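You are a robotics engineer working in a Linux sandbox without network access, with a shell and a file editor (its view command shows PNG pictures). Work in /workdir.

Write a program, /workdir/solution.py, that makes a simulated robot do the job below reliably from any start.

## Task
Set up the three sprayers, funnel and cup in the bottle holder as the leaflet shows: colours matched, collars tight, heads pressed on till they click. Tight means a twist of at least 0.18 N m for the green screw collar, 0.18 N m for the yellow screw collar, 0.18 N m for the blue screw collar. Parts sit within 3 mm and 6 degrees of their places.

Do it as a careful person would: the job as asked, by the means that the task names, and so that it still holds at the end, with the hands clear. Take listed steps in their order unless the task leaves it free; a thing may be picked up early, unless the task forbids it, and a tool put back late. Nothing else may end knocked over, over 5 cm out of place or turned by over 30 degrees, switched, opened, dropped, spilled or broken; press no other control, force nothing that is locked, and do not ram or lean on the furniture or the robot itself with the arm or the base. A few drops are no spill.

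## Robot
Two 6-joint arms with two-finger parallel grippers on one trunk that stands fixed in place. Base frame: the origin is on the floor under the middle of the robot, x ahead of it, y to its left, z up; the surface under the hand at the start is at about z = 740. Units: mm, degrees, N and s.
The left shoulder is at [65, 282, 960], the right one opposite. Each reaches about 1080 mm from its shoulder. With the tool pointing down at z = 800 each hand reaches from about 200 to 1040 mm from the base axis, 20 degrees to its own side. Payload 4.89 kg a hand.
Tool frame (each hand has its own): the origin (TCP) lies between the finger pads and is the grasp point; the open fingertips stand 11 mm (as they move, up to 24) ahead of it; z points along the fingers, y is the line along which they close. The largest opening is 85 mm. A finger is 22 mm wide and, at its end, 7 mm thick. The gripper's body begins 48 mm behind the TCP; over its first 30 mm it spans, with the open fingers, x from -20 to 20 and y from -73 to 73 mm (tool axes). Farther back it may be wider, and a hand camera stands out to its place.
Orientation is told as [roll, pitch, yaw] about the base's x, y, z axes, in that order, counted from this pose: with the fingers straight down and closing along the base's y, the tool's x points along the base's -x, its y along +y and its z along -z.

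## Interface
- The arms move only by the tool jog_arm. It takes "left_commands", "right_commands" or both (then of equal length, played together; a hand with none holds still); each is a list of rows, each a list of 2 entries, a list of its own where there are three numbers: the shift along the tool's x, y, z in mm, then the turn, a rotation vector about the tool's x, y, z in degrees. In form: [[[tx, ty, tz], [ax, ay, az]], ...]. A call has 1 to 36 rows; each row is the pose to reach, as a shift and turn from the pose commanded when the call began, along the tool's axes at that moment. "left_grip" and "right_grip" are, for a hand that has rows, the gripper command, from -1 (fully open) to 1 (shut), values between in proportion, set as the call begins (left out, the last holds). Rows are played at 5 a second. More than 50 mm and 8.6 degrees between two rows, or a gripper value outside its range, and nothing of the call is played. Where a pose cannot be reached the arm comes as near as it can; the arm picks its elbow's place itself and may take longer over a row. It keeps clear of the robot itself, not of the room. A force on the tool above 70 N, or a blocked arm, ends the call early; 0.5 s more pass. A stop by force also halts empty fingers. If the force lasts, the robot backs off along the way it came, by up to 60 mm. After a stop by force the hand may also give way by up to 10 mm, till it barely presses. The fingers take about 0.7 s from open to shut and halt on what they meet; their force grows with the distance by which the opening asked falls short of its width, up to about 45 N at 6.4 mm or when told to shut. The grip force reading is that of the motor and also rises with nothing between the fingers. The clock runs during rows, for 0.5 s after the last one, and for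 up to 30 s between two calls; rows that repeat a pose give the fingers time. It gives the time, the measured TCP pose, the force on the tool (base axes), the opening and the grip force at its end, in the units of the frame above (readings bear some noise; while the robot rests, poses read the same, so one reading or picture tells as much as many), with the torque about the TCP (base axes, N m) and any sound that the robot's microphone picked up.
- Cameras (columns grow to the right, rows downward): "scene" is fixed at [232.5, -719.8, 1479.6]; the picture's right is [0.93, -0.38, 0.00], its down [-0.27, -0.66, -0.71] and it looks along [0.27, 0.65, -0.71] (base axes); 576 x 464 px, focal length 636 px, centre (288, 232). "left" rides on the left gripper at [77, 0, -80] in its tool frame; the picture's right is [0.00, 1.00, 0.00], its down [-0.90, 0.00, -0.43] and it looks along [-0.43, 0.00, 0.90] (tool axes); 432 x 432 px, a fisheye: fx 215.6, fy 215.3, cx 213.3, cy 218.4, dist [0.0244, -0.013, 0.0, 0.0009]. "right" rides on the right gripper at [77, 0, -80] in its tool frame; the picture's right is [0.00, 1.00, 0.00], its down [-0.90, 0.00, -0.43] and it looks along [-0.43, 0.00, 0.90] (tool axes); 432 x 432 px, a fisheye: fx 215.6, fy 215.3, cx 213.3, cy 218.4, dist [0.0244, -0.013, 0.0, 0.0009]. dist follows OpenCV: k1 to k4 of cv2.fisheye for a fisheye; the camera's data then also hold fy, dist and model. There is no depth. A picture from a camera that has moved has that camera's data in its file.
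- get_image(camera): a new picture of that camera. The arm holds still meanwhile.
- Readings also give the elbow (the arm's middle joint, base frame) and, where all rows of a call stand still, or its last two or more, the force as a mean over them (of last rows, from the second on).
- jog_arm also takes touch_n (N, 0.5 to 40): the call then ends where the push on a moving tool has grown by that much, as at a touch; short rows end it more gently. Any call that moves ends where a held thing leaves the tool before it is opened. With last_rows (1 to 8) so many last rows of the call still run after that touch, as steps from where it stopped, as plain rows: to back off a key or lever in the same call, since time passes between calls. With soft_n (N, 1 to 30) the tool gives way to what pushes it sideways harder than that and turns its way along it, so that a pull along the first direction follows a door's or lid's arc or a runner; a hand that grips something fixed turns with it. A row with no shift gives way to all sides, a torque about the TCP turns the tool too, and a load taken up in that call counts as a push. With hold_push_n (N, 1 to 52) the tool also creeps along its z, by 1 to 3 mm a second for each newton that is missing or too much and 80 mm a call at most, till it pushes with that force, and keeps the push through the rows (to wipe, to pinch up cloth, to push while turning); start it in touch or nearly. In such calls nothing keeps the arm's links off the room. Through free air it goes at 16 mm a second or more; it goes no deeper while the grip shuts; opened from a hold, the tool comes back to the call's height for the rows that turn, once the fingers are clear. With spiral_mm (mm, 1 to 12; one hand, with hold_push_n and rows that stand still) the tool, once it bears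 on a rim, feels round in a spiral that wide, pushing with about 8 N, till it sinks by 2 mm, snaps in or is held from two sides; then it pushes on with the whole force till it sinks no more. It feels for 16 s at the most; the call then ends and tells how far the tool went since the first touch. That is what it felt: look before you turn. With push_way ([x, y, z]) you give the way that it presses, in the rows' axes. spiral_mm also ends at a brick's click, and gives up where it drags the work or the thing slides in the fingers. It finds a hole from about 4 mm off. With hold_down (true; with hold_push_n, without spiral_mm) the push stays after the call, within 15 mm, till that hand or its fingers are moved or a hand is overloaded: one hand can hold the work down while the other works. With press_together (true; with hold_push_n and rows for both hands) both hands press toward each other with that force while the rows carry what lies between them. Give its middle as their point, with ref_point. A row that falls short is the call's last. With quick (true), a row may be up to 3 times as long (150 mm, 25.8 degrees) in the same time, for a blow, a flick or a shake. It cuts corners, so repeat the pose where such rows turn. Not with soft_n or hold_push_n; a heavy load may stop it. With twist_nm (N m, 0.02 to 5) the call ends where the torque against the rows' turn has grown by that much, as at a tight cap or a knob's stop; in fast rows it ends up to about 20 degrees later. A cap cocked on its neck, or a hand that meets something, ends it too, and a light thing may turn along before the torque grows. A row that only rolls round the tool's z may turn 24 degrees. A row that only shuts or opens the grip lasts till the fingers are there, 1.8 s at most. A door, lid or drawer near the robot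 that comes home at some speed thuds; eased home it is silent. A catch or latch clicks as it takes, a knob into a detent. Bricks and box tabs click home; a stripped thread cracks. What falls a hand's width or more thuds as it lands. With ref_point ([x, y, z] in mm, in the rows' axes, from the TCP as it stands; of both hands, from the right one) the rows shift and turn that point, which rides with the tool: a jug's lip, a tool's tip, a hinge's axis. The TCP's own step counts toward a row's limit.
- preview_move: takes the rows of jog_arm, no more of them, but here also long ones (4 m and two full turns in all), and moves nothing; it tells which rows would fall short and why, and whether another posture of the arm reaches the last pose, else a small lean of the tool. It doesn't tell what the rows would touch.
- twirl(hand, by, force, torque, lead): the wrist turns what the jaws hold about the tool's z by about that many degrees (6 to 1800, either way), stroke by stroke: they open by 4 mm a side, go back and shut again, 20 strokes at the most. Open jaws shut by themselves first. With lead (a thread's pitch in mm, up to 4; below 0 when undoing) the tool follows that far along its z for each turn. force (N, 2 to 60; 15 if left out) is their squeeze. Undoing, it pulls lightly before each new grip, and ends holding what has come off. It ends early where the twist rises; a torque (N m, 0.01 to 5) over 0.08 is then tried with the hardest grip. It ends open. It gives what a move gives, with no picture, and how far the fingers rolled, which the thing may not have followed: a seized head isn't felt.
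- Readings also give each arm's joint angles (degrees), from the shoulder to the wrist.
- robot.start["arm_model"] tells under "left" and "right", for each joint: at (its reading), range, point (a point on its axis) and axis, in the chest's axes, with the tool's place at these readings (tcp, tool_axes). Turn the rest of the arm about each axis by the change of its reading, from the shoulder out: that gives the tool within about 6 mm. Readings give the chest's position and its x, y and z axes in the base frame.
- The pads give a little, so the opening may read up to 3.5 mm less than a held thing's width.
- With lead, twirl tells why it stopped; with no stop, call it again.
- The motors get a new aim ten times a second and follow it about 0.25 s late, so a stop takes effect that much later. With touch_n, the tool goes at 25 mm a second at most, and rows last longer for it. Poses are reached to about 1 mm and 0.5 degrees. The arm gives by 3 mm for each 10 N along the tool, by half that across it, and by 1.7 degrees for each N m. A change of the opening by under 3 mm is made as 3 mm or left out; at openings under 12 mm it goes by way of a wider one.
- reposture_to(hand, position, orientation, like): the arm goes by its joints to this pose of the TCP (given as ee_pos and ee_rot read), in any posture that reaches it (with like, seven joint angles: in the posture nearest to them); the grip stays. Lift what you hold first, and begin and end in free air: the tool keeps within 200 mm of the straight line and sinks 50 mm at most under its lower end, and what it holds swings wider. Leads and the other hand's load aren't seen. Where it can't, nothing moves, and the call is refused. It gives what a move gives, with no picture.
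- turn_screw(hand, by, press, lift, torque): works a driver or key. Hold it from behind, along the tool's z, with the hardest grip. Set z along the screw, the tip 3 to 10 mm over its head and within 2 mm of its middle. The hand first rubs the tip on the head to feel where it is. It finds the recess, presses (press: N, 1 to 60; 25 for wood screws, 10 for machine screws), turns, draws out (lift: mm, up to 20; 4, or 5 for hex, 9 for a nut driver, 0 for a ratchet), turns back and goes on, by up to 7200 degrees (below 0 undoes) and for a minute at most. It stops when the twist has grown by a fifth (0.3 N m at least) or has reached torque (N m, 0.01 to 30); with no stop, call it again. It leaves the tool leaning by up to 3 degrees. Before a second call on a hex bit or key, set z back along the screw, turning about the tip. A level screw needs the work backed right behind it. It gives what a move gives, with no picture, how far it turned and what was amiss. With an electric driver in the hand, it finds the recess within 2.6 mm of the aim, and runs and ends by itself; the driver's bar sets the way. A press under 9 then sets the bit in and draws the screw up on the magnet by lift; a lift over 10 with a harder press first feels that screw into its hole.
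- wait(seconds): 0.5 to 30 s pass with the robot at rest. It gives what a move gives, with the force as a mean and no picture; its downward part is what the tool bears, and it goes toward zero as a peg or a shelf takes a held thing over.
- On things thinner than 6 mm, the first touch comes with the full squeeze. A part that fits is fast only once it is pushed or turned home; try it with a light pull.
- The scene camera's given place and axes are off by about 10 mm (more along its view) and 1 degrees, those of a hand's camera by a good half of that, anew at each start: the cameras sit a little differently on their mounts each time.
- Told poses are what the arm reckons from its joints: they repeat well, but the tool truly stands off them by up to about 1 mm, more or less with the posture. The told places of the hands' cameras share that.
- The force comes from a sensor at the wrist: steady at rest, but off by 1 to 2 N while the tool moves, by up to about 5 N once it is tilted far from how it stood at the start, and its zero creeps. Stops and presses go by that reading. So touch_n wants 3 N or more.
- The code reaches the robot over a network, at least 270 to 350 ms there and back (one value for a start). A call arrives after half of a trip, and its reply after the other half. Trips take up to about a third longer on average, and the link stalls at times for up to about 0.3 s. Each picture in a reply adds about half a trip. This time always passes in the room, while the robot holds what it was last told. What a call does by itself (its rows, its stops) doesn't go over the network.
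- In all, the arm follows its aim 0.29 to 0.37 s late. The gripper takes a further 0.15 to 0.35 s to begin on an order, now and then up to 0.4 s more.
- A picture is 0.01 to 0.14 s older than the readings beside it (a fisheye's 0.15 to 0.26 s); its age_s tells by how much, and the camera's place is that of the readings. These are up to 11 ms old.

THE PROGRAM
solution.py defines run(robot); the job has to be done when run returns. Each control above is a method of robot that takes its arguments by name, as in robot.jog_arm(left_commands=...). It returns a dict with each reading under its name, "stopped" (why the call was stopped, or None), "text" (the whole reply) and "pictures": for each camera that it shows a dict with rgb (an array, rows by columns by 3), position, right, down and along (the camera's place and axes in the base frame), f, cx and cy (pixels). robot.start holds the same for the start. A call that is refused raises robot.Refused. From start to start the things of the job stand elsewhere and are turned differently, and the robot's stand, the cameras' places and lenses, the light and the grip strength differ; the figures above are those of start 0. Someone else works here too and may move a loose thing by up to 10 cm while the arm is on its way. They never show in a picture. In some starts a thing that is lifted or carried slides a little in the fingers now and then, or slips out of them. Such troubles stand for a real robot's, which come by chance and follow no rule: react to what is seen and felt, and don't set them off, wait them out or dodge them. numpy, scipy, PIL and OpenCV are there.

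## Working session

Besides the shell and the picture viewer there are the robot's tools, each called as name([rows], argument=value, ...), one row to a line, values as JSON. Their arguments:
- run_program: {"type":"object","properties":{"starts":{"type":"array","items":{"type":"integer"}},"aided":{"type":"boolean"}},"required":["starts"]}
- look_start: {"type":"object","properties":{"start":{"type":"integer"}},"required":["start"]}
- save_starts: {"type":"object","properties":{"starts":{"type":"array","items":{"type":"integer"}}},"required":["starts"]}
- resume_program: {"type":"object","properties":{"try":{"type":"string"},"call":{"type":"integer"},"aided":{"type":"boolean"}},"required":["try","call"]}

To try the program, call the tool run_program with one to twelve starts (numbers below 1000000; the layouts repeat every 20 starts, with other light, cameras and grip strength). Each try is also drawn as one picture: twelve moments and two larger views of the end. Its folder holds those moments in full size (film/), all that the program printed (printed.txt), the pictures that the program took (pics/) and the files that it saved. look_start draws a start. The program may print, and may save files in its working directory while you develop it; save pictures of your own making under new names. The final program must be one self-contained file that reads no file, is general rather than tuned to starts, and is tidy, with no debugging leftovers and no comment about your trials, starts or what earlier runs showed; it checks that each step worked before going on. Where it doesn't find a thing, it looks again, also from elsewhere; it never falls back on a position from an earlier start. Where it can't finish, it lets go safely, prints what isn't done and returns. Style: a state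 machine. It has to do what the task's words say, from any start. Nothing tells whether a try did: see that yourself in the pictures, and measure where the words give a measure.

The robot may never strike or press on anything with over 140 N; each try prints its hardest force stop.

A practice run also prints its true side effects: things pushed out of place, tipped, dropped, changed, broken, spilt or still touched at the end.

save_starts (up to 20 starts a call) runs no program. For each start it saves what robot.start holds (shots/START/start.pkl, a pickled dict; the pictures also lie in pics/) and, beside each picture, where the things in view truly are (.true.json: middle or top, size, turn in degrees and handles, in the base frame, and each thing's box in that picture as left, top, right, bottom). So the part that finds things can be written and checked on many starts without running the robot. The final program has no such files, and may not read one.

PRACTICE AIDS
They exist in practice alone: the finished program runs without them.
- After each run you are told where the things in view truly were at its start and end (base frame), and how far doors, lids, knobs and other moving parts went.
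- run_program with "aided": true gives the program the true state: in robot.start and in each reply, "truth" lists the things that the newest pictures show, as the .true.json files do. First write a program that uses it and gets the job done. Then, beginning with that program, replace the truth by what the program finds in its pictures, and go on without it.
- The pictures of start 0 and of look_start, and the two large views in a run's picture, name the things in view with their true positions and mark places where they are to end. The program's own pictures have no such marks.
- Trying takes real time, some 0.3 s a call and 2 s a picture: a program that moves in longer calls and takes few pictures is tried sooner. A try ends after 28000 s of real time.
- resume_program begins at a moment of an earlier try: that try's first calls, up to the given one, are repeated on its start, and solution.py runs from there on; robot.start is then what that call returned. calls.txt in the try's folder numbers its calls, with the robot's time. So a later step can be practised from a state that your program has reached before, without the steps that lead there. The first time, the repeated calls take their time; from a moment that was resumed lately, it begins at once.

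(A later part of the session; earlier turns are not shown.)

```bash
            self.sighted = pose
        self.part.pose = view.tool @ self.held
        return slid

    def let_go(self):
        """Opens the fingers where they are and lifts them clear."""
        self.held = None
        self.arm.grip(self.plan.opening)
        self.arm.go(shifted(self.arm.aim, HOVER * Z), step=20)

    def lost(self):
        print(f"The {self.part.name} is not in the fingers.")
        self.part.pose, self.part.missing = self.arm.pose @ self.held, True
        self.let_go()
        return State.CHOOSE

    # -- states

    def survey(self):
        """Pictures the table, finds the holder, checks the cameras against it and takes stock."""
        world, views = self.world, []
        for arm in self.arms:
            self.use(arm)
            views += [self.look_from(tool_pose((x, y * arm.sign, SURVEY_HEIGHT), 0)) for x, y in SURVEY_SPOTS]
            learn_table_tint(arm.camera, views)
        volume = ColourVolume(views, (400, -350), (950, 350))
        for guess in volume.candidates(HOLDER.only_marks(HUES), spins(1, step=10), 2):
            top, close = apply(guess, HOLDER_TOP * Z), []
            for arm in reversed(self.arms):
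                self.use(arm)
                arm.camera.correction = frame()
                poses = [lookout(top, *look) for look in HOLDER_LOOKS]
                close += [self.look_from(pose) for pose in poses if np.isfinite(arm.strain(pose))]
            pose, score = fit_cameras(close + nearest_views(views, top, 4), guess)
            if score > FOUND:
                world.holder.pose, world.holder.missing = pose, False
                for arm in self.arms:
                    arm.camera.margin = 2.0
                world.take_stock(views + close)
                world.map_clutter(views + close)
                return State.CHOOSE
        raise GiveUp("the holder was not found")

    def choose(self):
        """Takes the leaflet's first unfinished step, and in it the part that is easiest to get at."""
        world = self.world
        self.part = next((part for part in world.parts if part.missing), None)
        if self.part is not None:
            return State.SEARCH
        due = next((due for kinds in LEAFLET_STEPS
                    if (due := [part for part in world.parts if part.kind in kinds and not part.done])), None)
        if due is None:
            return State.INSPECT
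        for self.part in due:
            if self.part.kind is not HEADS and self.part.tries and world.seated(self.part):
                self.part.done = self.part.kind is not COLLARS
                return State.CHOOSE if self.part.done else State.TIGHTEN
        plans = {}
        for part in due:
            if (blocker := world.blocker(part)) is None:
                plans[part] = plan_move(world, self.arms, part, [final_place(world, part)])
                if plans[part].cost > 3:
                    plans[part] = plan_move(world, self.arms, part, [final_place(world, part)] + places_between(world, part))
            elif blocker not in due or world.blocker(blocker) is not None:
                plans[blocker] = plan_move(world, self.arms, blocker, places_between(world, blocker))
        self.part = min(plans, key=lambda part: plans[part].cost - (not upright(part.pose)) * 10)
        self.plan = plans[self.part]
        self.part.tries += 1
        if np.isinf(self.plan.cost) or self.part.tries > MOST_TRIES:
            raise GiveUp(f"the {self.part.name} cannot be brought to its place")
        self.part.pose = self.plan.start
        return State.APPROACH

    def search(self):
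        """Looks for a missing part where it was last seen, then wherever something like it showed, then everywhere."""
        world, part = self.world, self.part
        last = world.holder.middle if part.pose is None else part.middle
        spots = sorted(table_grid((380, 610, 840), (-390, -130, 130, 390)).reshape(-1, 3),
                       key=lambda spot: np.linalg.norm(spot - last))
        spots, seen = [last] * (part.pose is not None) + spots, []
        while spots:
            spot = np.append(spots.pop(0)[:2], TABLE + 20)
            seen.append(spot[:2])
            views = self.look_around(spot)
            world.recheck(views)
            pose, score = world.take_stock(views, spot[:2] - 230, spot[:2] + 230, True).get(part, (None, 0))
            if score > 0.25 and np.linalg.norm(seen - (middle := apply(pose, part.shape.centre))[:2], axis=1).min() > 70:
                part.missing = True
                spots.insert(0, middle)
            if not part.missing:
                return State.CHOOSE
        raise GiveUp(f"the {part.name} was not found")

    def approach(self):
        """Hovers over the part and looks where exactly it is now."""
        part, plan = self.part, self.plan
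        self.use(plan.arm)
        if not self.travel(self.arm, shifted(part.pose @ plan.grasp, HOVER * Z), plan.opening):
            return State.CHOOSE
        pose, score = self.world.measure(part, part.pose, [self.arm.look()], 4)
        if score < 0.35:
            print(f"The {part.name} is no longer where it was.")
            part.missing = True
            return State.CHOOSE
        moved, part.pose = distance_between(part.pose, pose), pose
        return State.GRIP if np.all(moved < (6, 10)) else State.CHOOSE

    def grip(self):
        part, plan, arm = self.part, self.plan, self.arm
        tool = part.pose @ plan.grasp
        if not arm.go(shifted(tool, (HOVER - 15) * Z), tool, step=5, touch_n=6) and not arm.at(tool):
            print(f"The hand met something on its way to the {part.name}.")
            arm.go(shifted(tool, HOVER * Z), step=20)
            part.missing = True
            return State.CHOOSE
        arm.grip(0)
        miss = invert(tool) @ arm.pose
        self.held = invert(plan.grasp @ frame(miss[:3, 3] * (1, 0, 1), turn(turn_vector(miss[:3, :3]) * Y)))
        if not self.holding():
            return self.lost()
        self.sighted = self.sight_held(arm.look(), self.held)[0]
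        return State.CARRY

    def carry(self):
        arm, self.pushes = self.arm, 0
        arrived = (arm.go(shifted(arm.aim, 30 * Z), step=12)
                   and self.travel(arm, self.over_goal(self.plan.place.depth + 14)))
        if not self.holding():
            return self.lost()
        self.pushes += not arrived
        return State.ALIGN

    def align(self):
        """Sees how the part sits in the fingers and where exactly it has to go."""
        view = self.arm.look()
        self.follow_slide(view)
        if self.plan.place.final:
            self.plan.goal = frame(self.world.sight_seat(self.part, view), self.plan.goal[:3, :3])
        return State.INSERT

    def insert(self):
        """Lowers the part by touch, and feels for the opening if it stands on the rim."""
        part, place, arm = self.part, self.plan.place, self.arm
        self.pushes += 1
        arm.go(self.over_goal(place.depth + 8), self.over_goal(-8), step=4, touch_n=6)
        if place.depth and self.holding() and self.left_to_go() > part.kind.slack:
            arm.push_down(9, spiral_mm=5)
        if not self.holding():
            return self.lost()
        if place.depth and self.left_to_go() > part.kind.slack and self.pushes < 3:
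            arm.go(shifted(arm.aim, (place.depth + 14 - self.left_to_go()) * Z), step=10)
            return State.ALIGN if self.holding() else self.lost()
        return State.PRESS if part.kind is HEADS and place.final else State.RELEASE

    def press(self):
        """Presses a head on till it clicks, if it still sits straight."""
        arm = self.arm
        if self.follow_slide(arm.look()) and self.pushes < 3:
            arm.go(shifted(arm.aim, 20 * Z), step=10)
            return State.ALIGN if self.holding() else self.lost()
        for force in (20, 32):
            arm.go(shifted(arm.aim, -24 * Z), step=2, touch_n=force)
            if "snap" in arm.reply["text"] or "click" in arm.reply["text"]:
                self.part.done = True
                break
        return State.RELEASE

    def release(self):
        self.part.pose = self.arm.pose @ self.held
        self.let_go()
        return State.CHECK

    def check(self):
        """Looks whether the part has stayed where it was put; if in doubt it is looked for from all sides."""
        part = self.part
        felt = abs((part.pose - self.plan.goal)[2, 3])
        part.pose, score = self.world.measure(part, self.plan.goal, [self.arm.look()], 2)
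        if not part.done:
            part.missing = score < FOUND or felt > 3 or not upright(part.pose) or (
                self.plan.place.final and not self.world.seated(part))
        return State.CHOOSE

    def tighten(self):
        """Screws a collar down till its twist is well over what counts as tight."""
        part = self.part
        part.tries += 1
        hold = COLLARS.holds[0]
        plans = [Plan(0, arm, hold, grasp_on(part, hold, 0, [frame()])[0]) for arm in self.arms]
        for plan in plans:
            plan.cost, plan.start = easiest(self.world, part, plan, likenesses(part, frame(part.pose[:3, 3])), np.inf)
        self.plan = plan = min(plans, key=lambda plan: plan.cost + 0.3 * (plan.arm is not self.arm))
        if np.isinf(plan.cost) or part.tries > MOST_TRIES:
            raise GiveUp(f"the {part.name} cannot be tightened")
        self.use(plan.arm)
        arm, tool = plan.arm, plan.start @ plan.grasp
        if not (self.travel(arm, shifted(tool, 35 * Z), plan.opening) and arm.go(tool, step=5, touch_n=6)):
            part.missing = True
        else:
            arm.twirl(1400, force=15, torque=COLLAR_TWIST, lead=THREAD_LEAD)
            part.done = "twist" in (arm.reply["stopped"] or "")
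            part.pose = shifted(part.pose, (TABLE + TIGHT_COLLAR - part.pose[2, 3]) * Z)
        self.let_go()
        part.pose = self.world.measure(part, part.pose, [arm.look()], 2)[0]
        return State.CHOOSE

    def inspect(self):
        """Looks the whole set over once more."""
        self.world.recheck(self.look_around(self.world.holder.middle + 60 * Z))
        return State.LEAVE if all(part.done for part in self.world.parts) else State.CHOOSE

    def leave(self):
        """Sets down what may still be held, takes both hands clear and reports."""
        undone = [part.name for part in self.world.parts if not part.done]
        print("Not done: " + ", ".join(undone) if undone else "The sprayer set is complete.")
        if self.held is not None:
            self.arm.go(shifted(self.arm.aim, (TABLE - self.arm.aim[2, 3]) * Z), step=5, touch_n=5)
            self.let_go()
        self.use(None)
        return State.DONE


def run(robot):
    job, state = Job(robot), State.SURVEY
    while state is not State.DONE:
        state = job.step(state)
E
python - <<'E'
p='/workdir/dev/trace.py'; s=open(p).read()
s=s.replace("state=getattr(job,state.name.lower())()","state=job.step(state)")
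s=s.replace("round(tool_yaw(p.pose@job.plan.grasp)),'lean',round(angle_between(job.plan.grasp[:3,2],-Z)),'place yaw',round(tool_yaw(job.plan.goal@job.plan.grasp)))",
 "'hold',p.kind.holds.index(job.plan.hold),'leans',[round(angle_between((T@job.plan.grasp)[:3,2],-Z)) for T in (p.pose,job.plan.goal)],'place',job.plan.place.cost,job.plan.goal[:3,3],'tilt',round(angle_between(p.pose[:3,2],Z)))")
s=s.replace("log('   believed',p.name,*ps(p.pose),","log('   believed',p.name,p.middle,'tilt %.0f'%angle_between(p.pose[:3,2],Z),'MISSING'*p.missing,")
s=s.replace("LOG=open('log.txt','w')","LOG=open('log.txt','w'); _print=print\ndef print(*a,**k):\n    _print(*a,**k)\n    if not k: _print('   PRINT',*a,file=LOG)")
s=s.replace("leaflets=[l.pose for l in job.world.leaflets]","leaflets=[l.pose for l in job.world.leaflets],pegs=[l.pose for l in job.world.pegs]")
open(p,'w').write(s)
p='/workdir/dev/rl.py'; s=open(p).read()
s=s.replace("    return V,R,W\n","    W.note_pegs()\n    if 'pegs' in S: W.pegs=[Thing('peg',PEG,p,missing=False) for p in S['pegs']]\n    return V,R,W\nclass Dummy:\n    start={h+'_'+k:v for h in('left','right') for k,v in(('ee_pos',[450,450*(1 if h=='left' else -1),1100]),('ee_rot',[0,0,0]),('opening',85))}\n")
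open(p,'w').write(s)
E
cat > dev/t13.py <<'E'
from t4 import *
from rl import Dummy
import glob
arms=[Arm(Dummy,'left'),Arm(Dummy,'right')]
a=arms[0]; T=tool_pose((681.6,315.2,1069.1),0); print(a.roll(T),a.wrist(T[:3,3],T[:3,2]),np.abs(a.between(T,T,0.5)-T).max(), a.roll(tool_pose((681.6,315.2,1069.1),40)))
T2=turned(T,(20,30,70),T[:3,3]); print(np.abs(a.between(T,T2,1)-T2).max())
for s in map(int,sys.argv[1:]):
    t=time.time(); cams,SV,CV,H=load(s,True); V=SV+CV; TR=data.truth(s)
    W=World(); W.holder.pose=H; W.holder.missing=False
    best=W.take_stock(V); W.map_clutter(V); pickle.dump(W,open(f'dev/cache/world{s}.pkl','wb'))
    print(s,round(time.time()-t),'s',' '.join('%.0f'%(100*best.get(t,(0,0))[1])+('(%s MISSING)'%t.name if t.missing else '') for t in W.stands+W.parts))
    t=time.time(); out=[]
    for kinds in LEAFLET_STEPS:
        while due:=[p for p in W.parts if p.kind in kinds and not p.done and not p.missing]:
            plans={p:plan_move(W,arms,p,[final_place(W,p)]) for p in due if W.blocker(p) is None}
            p=min(plans,key=lambda p:plans[p].cost); pl=plans[p]
            out.append('%s %.1f%s'%(p.kind.name[:4] if p.kind.name[:4] not in('neck','scre','spra','dip ') else p.kind.name.split()[1][:4],pl.cost,'' if pl.arm is None else pl.arm.side[0]+(' L%d'%angle_between(pl.grasp[:3,2],-Z) if angle_between(pl.grasp[:3,2],-Z)>1 else '')+(' H%d'%p.kind.holds.index(pl.hold) if pl.hold.middle!=p.kind.holds[0].middle else '')))
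            p.done=True; p.pose=W.seat(p)
    print('   ',round(time.time()-t),'s',', '.join(out),flush=True)
E
bash dev/build.sh trace; (OMP_NUM_THREADS=1 timeout 560 python dev/t13.py 20 21 22 23 24 25 26 27 28 29 > /tmp/a.txt 2>&1 & OMP_NUM_THREADS=1 timeout 560 python dev/t13.py 30 31 32 33 34 35 36 37 38 39 > /tmp/b.txt 2>&1; wait); cat /tmp/a.txt; tail -n +3 /tmp/b.txt
```

```text
/workdir/dev/lib.py:1203: RuntimeWarning: invalid value encountered in scalar subtract
  putting, plan.goal = easiest(world, part, plan, plan.place.poses, best.cost - plan.cost - taking)
-2.7032529382022803 (array([1.  , 0.05, 0.  ]), array([ 581.71,  310.48, 1311.1 ]), array([ 575.72,  437.34, 1311.1 ])) 2.0000667788622195e-12 37.296747061797724
1.8882673202824662e-12
20 28 s 89 74 71 93 56 82 92 91 93 88 88 78 72 68 90 86 94 87 85 92
    5 s funn 0.0r, cup 0.1r, bott 0.0l, bott 0.1r, bott 0.1l, ring 0.1l, ring 0.4l, ring 0.7l L6, tube 0.0l, tube 0.1l, tube 0.2l, coll 0.1r, coll 0.1l, coll 0.2l, head 0.1r, head 0.1r, head 0.3r
21 31 s 89 81 66 88 90 84 81 91 91 83 88 81 71 70 97 91 95 85 85 91
    4 s funn 0.1l, cup 0.1r, bott 0.1l, bott 0.2l, bott 5.9l L29, ring 0.0l, ring 0.1r, ring 0.2l, tube 0.0l, tube 0.1l, tube 0.3l, coll 0.1r, coll 0.1l, coll 0.1r, head 0.1r, head 0.1r, head 0.3r
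22 29 s 89 58 69 96 85 80 89 87 91 82 89 79 78 65 94 87 91 85 81 90
    3 s funn 0.1l, cup 0.1r, bott 0.1l, bott 0.2l, bott 0.2l, ring 0.1l, ring 0.1l, ring 0.1r, tube 0.0l, tube 0.1l, tube 0.2l, coll 0.0r, coll 0.1l, coll 0.6r, head 0.1r, head 0.1r, head 1.2r L12
23 31 s 91 75 73 94 79 81 80 88 87 85 84 75 71 63 96 92 90 85 82 88
    2 s funn 0.1l, cup 0.1r, bott 0.1l, bott 0.2l, bott 0.2l, ring 0.0l, ring 0.1l, ring 0.2r, tube 0.0l, tube 0.1l, tube 0.2l, coll 0.1r, coll 0.1l, coll 0.2r, head 0.1r, head 0.1r, head 0.9r L6
24 32 s 90 59 68 94 76 81 88 87 81 85 95 72 69 62 95 92 96 88 78 86
    3 s cup 0.0l, funn 0.1l, bott 0.0l, bott 0.1l, bott 0.2l, ring 0.0l, ring 0.0l, ring 0.0r, tube 0.0l, tube 0.0l, tube 0.1l, coll 0.0l, coll 0.1l, coll 0.1l, head 0.1r, head 0.2l, head 0.4r
25 30 s 90 52 57 93 54 80 89 87 81 66 92 80 77 75 94 87 95 93 92 95
    5 s funn 0.0l, cup 0.2l, bott 0.0l, bott 0.2l, bott 0.2l, ring 0.1l, ring 0.3l, ring 0.3l, tube 0.1l, tube 0.3l, tube 0.3l, coll 0.1l, coll 0.3r, coll 0.8l L6, head 0.4r, head 0.6l, head 3.3l L36
26 28 s 85 57 60 91 86 74 84 88 91 80 93 74 69 64 95 80 95 86 80 88
    15 s funn 0.1l, cup 0.1l, bott 0.0l, bott 0.2r, bott 3.3l L6, ring 0.2l, ring 0.3l, ring inf, tube 0.1l, tube 0.3l, tube 0.4l, coll 0.1l, coll 0.4r, coll 0.4r, head 0.3r, head 0.7l, head 5.6l L42
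27 28 s 82 62 54 95 54 74 85 87 81 87 88 61 58 56 92 94 95 91 72 82
    5 s funn 0.1l, cup 0.1r, bott 0.0l, bott 0.0l, bott 0.4l, ring 0.0l, ring 0.1r, ring 0.2l, tube 0.0l, tube 0.4l, tube 0.8l L6, coll 0.1l, coll 0.1r, coll 0.1l, head 0.2r, head 0.4r, head 1.9r L18
28 27 s 86 58 56 96 61 83 81 81 90 73 94 79 73 63 89 90 95 64 88 91
    4 s funn 0.1l, cup 0.1r, bott 0.0l, bott 0.0l, bott 0.2l, ring 0.0l, ring 0.1l, ring 0.2r, tube 0.0l, tube 0.1l, tube 0.2l, coll 0.1r, coll 0.1l, coll 0.8l L6, head 0.2r, head 0.3r, head 1.4r L12
29 26 s 82 64 52 92 66 83 36(yellow bottle MISSING) 80 88 85 94 79 70 61 90 78 93 90 83 91
    12 s cup 0.0r, funn 0.1r, bott 0.0r, bott 0.1l, ring 0.0r, ring 0.1r, ring 0.1r, tube 0.1l, tube 0.3l, tube 0.3r, coll 0.1r, coll 0.1r, coll 2.2r L24, head 0.1r, head 0.1r, head 0.1r
-2.7032529382022803 (array([1.  , 0.05, 0.  ]), array([ 581.71,  310.48, 1311.1 ]), array([ 575.72,  437.34, 1311.1 ])) 2.0000667788622195e-12 37.296747061797724
1.8882673202824662e-12
30 28 s 89 70 59 91 73 83 86 87 93 66 93 79 68 63 96 89 86 89 84 87
    6 s funn 0.1l, cup 0.1r, bott 0.0l, bott 0.2r, bott 0.6l L6, ring 0.0r, ring 0.1l, ring 0.1l, tube 0.0l, tube 0.1l, tube 0.2l, coll 0.1l, coll 0.3l, coll 1.3r, head 0.1r, head 0.1r, head 1.1r L6
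31 29 s 89 39(head stand MISSING) 64 97 72 78 86 79 76 84 91 81 70 55 92 90 88 83 83 90
    4 s funn 0.0r, cup 0.1r, bott 0.1l, bott 0.2l, bott 0.2l, ring 0.0l, ring 0.1l, ring 0.2l, tube 0.0l, tube 0.1l, tube 0.2l, coll 0.1r, coll 0.2r, coll 1.2r, head 0.1r, head 0.1r, head 0.3r
32 30 s 84 70 63 73 95 86 86 89 94 83 94 72 71 66 97 93 96 81 84 90
    6 s funn 0.0r, cup 0.1r, bott 0.1l, bott 0.3l, bott 0.4l, ring 0.1r, ring 0.3l, ring 0.6r L6, tube 0.1l, tube 0.3l, tube 0.9l L6, coll 0.1r, coll 0.2r, coll 0.3r, head 0.1r, head 0.2r, head 0.3r
33 32 s 89 57 60 93 83 79 94 85 85 88 90 71 69 60 90 87 94 88 88 87
    3 s cup 0.0r, funn 0.1r, bott 0.0r, bott 0.1r, bott 0.2l, ring 0.0r, ring 0.1r, ring 0.3r, tube 0.1l, tube 0.3l, tube 0.4r, coll 0.0r, coll 0.1r, coll 0.2r, head 0.1r, head 0.1r, head 0.2r
34 27 s 92 64 60 97 65 75 67 89 87 67 92 81 80 76 86 93 92 89 90 87
    21 s funn 0.0r, cup 0.0r, bott 0.1r, bott 0.2l, bott inf, ring 0.0r, ring 0.1r, ring 0.1r, tube 0.2l, tube 0.3l, tube 1.1l L6, coll 0.0r, coll 0.0r, coll 2.7r L29, head 0.1r, head 0.1r, head 0.1r
35 31 s 89 72 57 96 95 86 76 88 93 84 97 74 69 57 88 88 96 86 84 90
    3 s funn 0.1r, cup 0.1r, bott 0.1l, bott 0.1l, bott 1.0l L6, ring 0.1r, ring 0.1r, ring 0.2r, tube 0.0l, tube 0.2l, tube 0.4l, coll 0.0r, coll 0.0r, coll 0.1r, head 0.1r, head 0.1r, head 0.2r
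36 27 s 87 47 60 97 47 79 94 86 91 85 92 79 76 60 91 91 94 88 73 87
    3 s funn 0.1l, cup 0.1r, bott 0.1l, bott 0.2r, bott 0.3l, ring 0.0l, ring 0.1l, ring 0.2l, tube 0.0l, tube 0.1l, tube 0.3l, coll 0.0l, coll 0.1l, coll 0.1r, head 0.2r, head 0.4r, head 1.4r L12
37 25 s 86 57 45(funnel block MISSING) 91 49 79 91 67 93 89 87 77 65 59 94 93 94 93 84 92
    22 s cup 0.1r, funn 0.1l, bott 0.1l, bott 0.2l, bott 0.3r, ring 0.1l, ring 0.3l, ring 0.8l L6, tube 0.4l, tube 0.7l L6, tube 0.9l L6, coll 0.1r, coll 0.3r, coll inf, head 0.2r, head 0.4r, head 1.4r L12
38 26 s 87 69 68 95 83 86 84 90 80 80 94 81 79 70 92 92 95 86 83 91
    2 s funn 0.1l, cup 0.1r, bott 0.0l, bott 0.1r, bott 0.3l, ring 0.0r, ring 0.1l, ring 0.2r, tube 0.0l, tube 0.1l, tube 0.2l, coll 0.0r, coll 0.1l, coll 0.2l, head 0.1r, head 0.1r, head 0.4r
39 26 s 60 59 67 85 78 85 83 89 74 79 87 77 75 74 93 93 91 87 82 88
    2 s funn 0.1l, cup 0.1r, bott 0.1l, bott 0.1l, bott 0.2l, ring 0.0l, ring 0.1r, ring 0.2l, tube 0.0l, tube 0.1l, tube 0.2l, coll 0.1l, coll 0.1r, coll 0.2l, head 0.2r, head 0.4r, head 0.5r L6
```

```bash
cd /workdir && wc -l dev/src/*.py && cat dev/build.sh && cat dev/src/00_head.py dev/src/10_geometry.py dev/src/20_shapes.py
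```

```text
   12 dev/src/00_head.py
  183 dev/src/10_geometry.py
  123 dev/src/20_shapes.py
  306 dev/src/30_vision.py
  113 dev/src/35_search.py
  226 dev/src/40_world.py
  124 dev/src/50_arms.py
  138 dev/src/60_plan.py
  335 dev/src/70_job.py
 1560 total
#!/bin/bash
# build.sh [trace|final] [extra files]
cd /workdir; cat dev/src/*.py > dev/lib.py
if [ "$1" = trace ]; then shift; cat dev/lib.py dev/trace.py "$@" > solution.py; fi
if [ "$1" = final ]; then cp dev/lib.py solution.py; fi
"""Sets up three sprayers, a funnel and a cup in the bottle holder, in the order of the leaflet."""

import functools
import itertools
from dataclasses import dataclass, field
from enum import Enum, auto

import cv2
import numpy as np
from scipy import ndimage
from scipy.spatial import ConvexHull
from scipy.spatial.transform import Rotation


# ---------------------------------------------------------------- geometry

X, Y, Z = np.eye(3)


def unit(vectors):
    return vectors / (np.linalg.norm(vectors, axis=-1, keepdims=True) + 1e-12)


def turn(vector):
    """Rotation matrix of a rotation vector in degrees."""
    return Rotation.from_rotvec(np.asarray(vector, float), degrees=True).as_matrix()


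def turn_vector(rotation):
    return Rotation.from_matrix(rotation).as_rotvec(degrees=True)


def frame(origin=(0, 0, 0), rotation=np.eye(3)):
    pose = np.eye(4)
    pose[:3, :3], pose[:3, 3] = rotation, origin
    return pose


def invert(pose):
    return frame(-pose[:3, :3].T @ pose[:3, 3], pose[:3, :3].T)


def apply(pose, points):
    return np.asarray(points, float) @ pose[:3, :3].T + pose[:3, 3]


def shifted(pose, shift):
    return frame(pose[:3, 3] + shift, pose[:3, :3])


def turned(pose, vector, pivot):
    """The pose after a turn about a point."""
    return frame(pivot, turn(vector)) @ shifted(pose, -np.asarray(pivot))


def wrap(angle, period=360.0):
    return (angle + period / 2) % period - period / 2


def heading(vector):
    return np.degrees(np.arctan2(vector[1], vector[0]))


def angle_between(a, b):
    return np.degrees(np.arctan2(np.linalg.norm(np.cross(a, b)), np.dot(a, b)))


def swing(a, b):
    """The least rotation that takes direction a to direction b."""
    return turn(unit(np.cross(a, b)) * angle_between(a, b))


def blend(start, end, share):
    """The pose that lies this share of the way from start to end."""
    rotation = turn(share * turn_vector(end[:3, :3] @ start[:3, :3].T)) @ start[:3, :3]
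    return frame(start[:3, 3] + share * (end[:3, 3] - start[:3, 3]), rotation)


def circle(radius, z, centre=(0, 0), count=28):
    """Corners of the polygon that keeps closest to a level circle."""
    a = np.arange(count) * 2 * np.pi / count
    radius = radius * (1 + (np.pi / count) ** 2 / 3)
    return np.column_stack([centre[0] + radius * np.cos(a), centre[1] + radius * np.sin(a), np.full(count, z)])


def rounded(half_x, half_y, radius, z, centre=(0, 0)):
    """Corners of a level rectangle with rounded corners."""
    points = []
    for quarter, (sx, sy) in enumerate([(1, 1), (-1, 1), (-1, -1), (1, -1)]):
        for a in (quarter + np.linspace(0, 1, 4)) * np.pi / 2:
            points.append([centre[0] + sx * (half_x - radius) + radius * np.cos(a),
                           centre[1] + sy * (half_y - radius) + radius * np.sin(a), z])
    return np.array(points)


def box(xs, ys, zs):
    return np.array(list(itertools.product(xs, ys, zs)), float)


def lathe(*profile, centre=(0, 0), count=28):
    """Corners of a round solid, from (radius, height) pairs."""
    return np.vstack([circle(radius, z, centre, count) for radius, z in profile])


def extrude(profile, half_y):
    """Corners of a prism along y, from (x, z) pairs."""
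    return np.array([[x, y, z] for x, z in profile for y in (-half_y, half_y)], float)


def points_along(starts, ends, spacing):
    """Evenly spaced points on a list of segments, with the index of each point's segment."""
    lengths = np.linalg.norm(ends - starts, axis=1)
    reach = np.cumsum(lengths)
    at = np.arange(spacing / 2, reach[-1] if len(reach) else 0, spacing)
    index = np.searchsorted(reach, at)
    share = 1 - (reach[index] - at) / lengths[index]
    return starts[index] + share[:, None] * (ends - starts)[index], index


class Shape:
    """A rigid body made of coloured convex solids, with flat marks (holes, stripes) on upward faces."""

    def __init__(self, solids, marks=()):
        self.corners = [np.asarray(corners, float) for corners, _ in solids]
        self.colours = np.array([colour for _, colour in solids])
        self.marks = list(marks)
        hulls = [ConvexHull(corners) for corners in self.corners]
        planes = [hull.equations[np.unique(hull.equations.round(4), axis=0, return_index=True)[1]]
                  for hull in hulls]
        most = max(map(len, planes))
        self.planes = np.array([p[np.arange(most) % len(p)] for p in planes], np.float32)
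        edges = [(hull.points[np.delete(hull.simplices[face], k)], hull.equations[[face, other]], colour)
                 for hull, colour in zip(hulls, self.colours)
                 for face, others in enumerate(hull.neighbors) for k, other in enumerate(others)
                 if face < other and hull.equations[face, :3] @ hull.equations[other, :3] < 0.99999]
        self.edge_ends, self.edge_faces, self.edge_colours = (np.array(column) for column in zip(*edges))
        self.points = np.vstack(self.corners)
        self.centre = (self.points.min(axis=0) + self.points.max(axis=0)) / 2
        self.radius = np.linalg.norm(self.points - self.centre, axis=1).max()

    def skin(self):
        """Points spread over the body's surface."""
        hulls = [ConvexHull(corners) for corners in self.corners]
        starts = np.vstack([hull.points[hull.simplices].reshape(-1, 3) for hull in hulls])
        ends = np.vstack([hull.points[np.roll(hull.simplices, 1, axis=1)].reshape(-1, 3) for hull in hulls])
        points = np.vstack([self.points, points_along(starts, ends, 4.0)[0]])
        points = points[self.gap(points) > -1]
        return points[np.unique(np.round(points / 7), axis=0, return_index=True)[1]]

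    def only_marks(self, colours):
        """The marks of these colours, as thin solids."""
        return Shape([(np.vstack([corners - Z, corners + Z]), colour) for corners, colour in self.marks if colour in colours])

    def cast(self, origins, rays, grow=0.0):
        """How far each ray goes till it meets the body (inf if never), and the colour that it meets."""
        rays = np.asarray(rays, np.float32)
        normals = self.planes[..., :3].reshape(-1, 3).T
        size = (-1,) + self.planes.shape[:2]
        height = (np.asarray(origins, np.float32) @ normals).reshape(size) + self.planes[..., 3] - np.float32(grow)
        slope = (rays @ normals).reshape(size)
        slope[np.abs(slope) < 1e-7] = 1e-7
        crossing = -height / slope
        enter = np.where(slope < 0, crossing, -np.inf).max(axis=2)
        leave = np.where(slope > 0, crossing, np.inf).min(axis=2)
        enter[(enter >= leave) | (leave < 0)] = np.inf
        return enter.min(axis=1), self.colours[enter.argmin(axis=1)]

    def gap(self, points, solids=slice(None)):
        """A lower bound on each point's distance from the body, below zero inside it."""
        points = np.asarray(points, np.float32)
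        return np.min([(points @ planes[:, :3].T + planes[:, 3]).max(axis=1) for planes in self.planes[solids]], axis=0)

    def outline(self, eye, spacing):
        """The colour edges that show from eye: points, outward normals across the view, inside colours."""
        front = self.edge_faces[..., :3] @ eye + self.edge_faces[..., 3] > 0
        rim = front[:, 0] != front[:, 1]
        starts, ends = self.edge_ends[rim, 0], self.edge_ends[rim, 1]
        outward, colours = self.edge_faces[rim, :, :3].sum(axis=1), self.edge_colours[rim]
        painted = np.zeros(len(starts), bool)
        for corners, colour in self.marks:
            if eye[2] > corners[0, 2] + 0.2 * np.linalg.norm(eye - corners[0]):
                following = np.roll(corners, -1, axis=0)
                starts, ends = np.vstack([starts, corners]), np.vstack([ends, following])
                outward = np.vstack([outward, np.cross(following - corners, Z)])
                colours = np.append(colours, [colour] * len(corners))
                painted = np.append(painted, [True] * len(corners))
        points, index = points_along(starts, ends, spacing)
        normals = unit(np.cross((ends - starts)[index], points - eye))
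        normals *= np.sign(np.sum(normals * outward[index], axis=1))[:, None]
        depth, behind = self.cast(eye, unit(points + 0.4 * normals - eye))
        hidden = depth < np.linalg.norm(points - eye, axis=1) - 2.5
        merged = np.isfinite(depth) & (behind == colours[index]) & ~painted[index]
        keep = ~hidden & ~merged
        return points[keep], normals[keep], colours[index][keep]


# ---------------------------------------------------------------- the things and the hand (mm)

GREEN, YELLOW, BLUE, RED, WOOD, WHITE, DARK = range(7)
COLOUR_NAMES = {GREEN: "green", YELLOW: "yellow", BLUE: "blue"}

TABLE = 740.0
HOLDER_TOP, POCKET_FLOOR = 40.0, 6.0
POCKETS = {GREEN: (30.0, 90.0), YELLOW: (30.0, 0.0), BLUE: (30.0, -90.0)}
CUP_HOLE, FUNNEL_HOLE = (-37.0, 45.0), (-37.0, -45.0)
RACK_SLOTS = [(-57.0, 0, 10), (0, 0, 10), (57.0, 0, 10)]
PEG_HEIGHT = 41.5

HOLDER = Shape(
    [(np.vstack([rounded(66, 128, 7, 0), rounded(66, 128, 7, HOLDER_TOP)]), DARK)],
    [(rounded(22.5, 22.5, 3.5, HOLDER_TOP, at), DARK) for at in POCKETS.values()]
    + [(rounded(5.75, 22.4, 0.1, HOLDER_TOP, (x - 31.5, y)), colour) for colour, (x, y) in POCKETS.items()]
    + [(circle(18.1, HOLDER_TOP, CUP_HOLE), DARK), (circle(6.0, HOLDER_TOP, FUNNEL_HOLE), DARK)])
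RACK = Shape([(box((-84, 84), (-30, 30), (0, 8)), WOOD), (box((-84, 84), (-22, 22), (114, 122)), WOOD),
              (box((-84, -75), (-22, 22), (7, 115)), WOOD), (box((75, 84), (-22, 22), (7, 115)), WOOD)])
STAND = Shape([(box((-101, 101), (-51, 51), (0, 10)), WOOD)])
BLOCK = Shape([(box((-26, 26), (-26, 26), (0, 40)), WOOD)], [(circle(6, 40), DARK)])
LEAFLET = Shape([(extrude([(0, 0), (152, 264), (160, 264), (160, 0)], 212), WHITE)])
PEG = Shape([(lathe((9, 0), (9, PEG_HEIGHT), count=12), WOOD), (lathe((5, 40), (5, 52), count=12), WOOD)])

TUBE = Shape([(lathe((11.6, 112.5), (11.6, 122)), WHITE), (lathe((7.6, 103), (7.6, 113), count=16), WHITE),
              (lathe((3.1, 8), (3.1, 104), count=10), WHITE), (lathe((3.3, 0), (3.3, 8), count=10), DARK)])
CUP = Shape([(lathe((17.4, 0), (17.7, 56)), WHITE)], [(circle(14.3, 56), DARK)])
FUNNEL = Shape([(lathe((5, 27.3), (22.8, 51), (23.4, 61.7)), RED), (lathe((5.4, 1), (5.2, 28), count=12), RED)])


def hoop(outer, inner, bottom, top, count=12):
    """The convex pieces of a ring."""
    rims = np.stack([circle(radius, z, count=2 * count) for radius in (outer, inner) for z in (bottom, top)])
    return [rims[:, np.arange(2 * k, 2 * k + 3) % (2 * count)].reshape(-1, 3) for k in range(count)]


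def bottle_shape(colour):
    body = np.vstack([rounded(20.4, 20.4, 7.8, 0), rounded(21.9, 21.9, 8.8, 2), rounded(21.9, 21.9, 8.8, 88),
                      rounded(17.2, 17.2, 8.3, 98.7)])
    return Shape([(body, colour), (lathe((12.3, 97), (12.3, 121)), colour)], [(circle(8.6, 121), DARK)])


def ring_shape(colour):
    return Shape([(piece, colour) for piece in hoop(17.6, 12.65, 0.6, 9.3)])


def collar_shape(colour):
    return Shape([(lathe((16.5, 0.7), (16.5, 22.2), (15.7, 24.2)), colour), (lathe((5.6, 23), (5.6, 34.5)), WHITE)])


def head_shape(colour):
    body = extrude([(-20.5, 21.3), (36.2, 21.5), (38.4, 35.7), (4.3, 42.8), (-24.3, 36.2)], 10.6)
    return Shape([(body, colour), (box((37, 49.4), (-6.3, 6.3), (22, 34.9)), WHITE),
                  (lathe((11.7, 0), (11.7, 9)), WHITE), (lathe((10, 8), (10, 22)), WHITE),
                  (extrude([(25, 22), (32, 22), (39.5, -15), (35.5, -15)], 4), WHITE)])


@dataclass(frozen=True)
class Hold:
    """A place where the fingers can take a part."""
    middle: tuple
    width: float
    depth: float  # how far past the middle the fingertips reach when they come from above
    azimuth: float = 0.0  # of the line along which they close, from the part's y


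@dataclass(frozen=True)
class Kind:
    name: str
    sides: int  # how often it looks the same in one turn about its axis; 0 if it is round
    holds: tuple  # the best one first
    lying: tuple  # the turns (rotation vectors) that lay it on its side
    entry: float  # height of its foot over the table where it begins to go in
    seat: float  # and where it comes to rest
    slack: float = 2.5  # how far above that a light push may leave it
    stands: bool = True  # on the bare table


ON_ITS_SIDE = ((0, 90, 0),)
FUNNELS = Kind("funnel", 0, (Hold((0, 0, 56), 47, 13), Hold((0, 0, 14), 11, 8)), ((0, 71, 0),), HOLDER_TOP, 11,
               stands=False)
CUPS = Kind("cup", 0, (Hold((0, 0, 48), 35, 11), Hold((0, 0, 28), 35, 11), Hold((0, 0, 10), 35, 8)), ON_ITS_SIDE,
            HOLDER_TOP, POCKET_FLOOR)
BOTTLES = Kind("bottle", 4, (Hold((0, 0, 80), 44, 16), Hold((0, 0, 50), 44, 14), Hold((0, 0, 20), 44, 14)), ON_ITS_SIDE,
               HOLDER_TOP, POCKET_FLOOR)
RINGS = Kind("neck ring", 0, (Hold((0, 0, 6), 35, 4.4),), ON_ITS_SIDE, 127, 104)
TUBES = Kind("dip tube", 0, (Hold((0, 0, 118), 24, 4.4), Hold((0, 0, 85), 6, 6), Hold((0, 0, 30), 6, 6)),
             ((0, 85.6, 0),), 127, 14.5, stands=False)
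COLLARS = Kind("screw collar", 0, (Hold((0, 0, 14), 33, 9),), ON_ITS_SIDE, 136.5, 124)
HEADS = Kind("spray head", 1, (Hold((0, 0, 31), 22, 12), Hold((0, 0, 31), 22, 12, 180), Hold((12.5, 0, 29), 74, 9, 90),
                               Hold((12.5, 0, 29), 74, 9, 270)), ((90, 0, 0), (-90, 0, 0)), 151.5, 142.5, 7.0, False)
LEAFLET_STEPS = [(FUNNELS, CUPS), (BOTTLES,), (RINGS,), (TUBES,), (COLLARS,), (HEADS,)]

NOZZLE_HEADING = -90.0
TIGHT_COLLAR, THREAD_LEAD, COLLAR_TWIST = 117.0, 3.0, 0.25


def finger_reach(opening):
    """How far the fingertips stand ahead of the tool's origin at this opening."""
    return np.sqrt(57.5 ** 2 - (opening / 2 - 5.65) ** 2) - 33.0


@functools.lru_cache(maxsize=None)
def hand_shape(opening):
    """The gripper with its camera and wrist, in the tool frame."""
    tip, pad = finger_reach(opening), opening / 2
    knuckle = 68.0 + 5.0 * (opening / 85.0) ** 2
    solids = [box((-20, 20), (-25, 25), (-48, -100)), box((-20, 20), (-43, 43), (-70, -100)),
              lathe((40, -97), (40, -200), count=12), lathe((60, -195), (60, -290), count=8),
              box((64, 102), (-15, 15), (-82, -118)), box((35, 70), (-10, 10), (-100, -128)),
              box((-58, -30), (-16, 16), (-80, -122))]
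    for side in (np.array([1, 1, 1]), np.array([1, -1, 1])):
        solids += [
            side * np.vstack([box((-11, 11), (pad, pad + 7), (tip,)),
                              box((-11, 11), (pad, pad + 14), (tip - 9, tip - 40))]),
            side * np.vstack([box((-14, 14), (pad, pad + 18), (tip - 37,)),
                              box((-14, 14), (pad, pad + 34), (tip - 45, tip - 54))]),
            side * np.vstack([box((-20, 20), (pad - 1, pad + 14), (tip - 44,)), box((-20, 20), (6, 21), (-82,))]),
            side * np.vstack([box((-10, 10), (pad + 18, pad + 34), (tip - 48,)),
                              box((-10, 10), (40, knuckle), (-72, -93))])]
    return Shape([(corners, DARK) for corners in solids])
```

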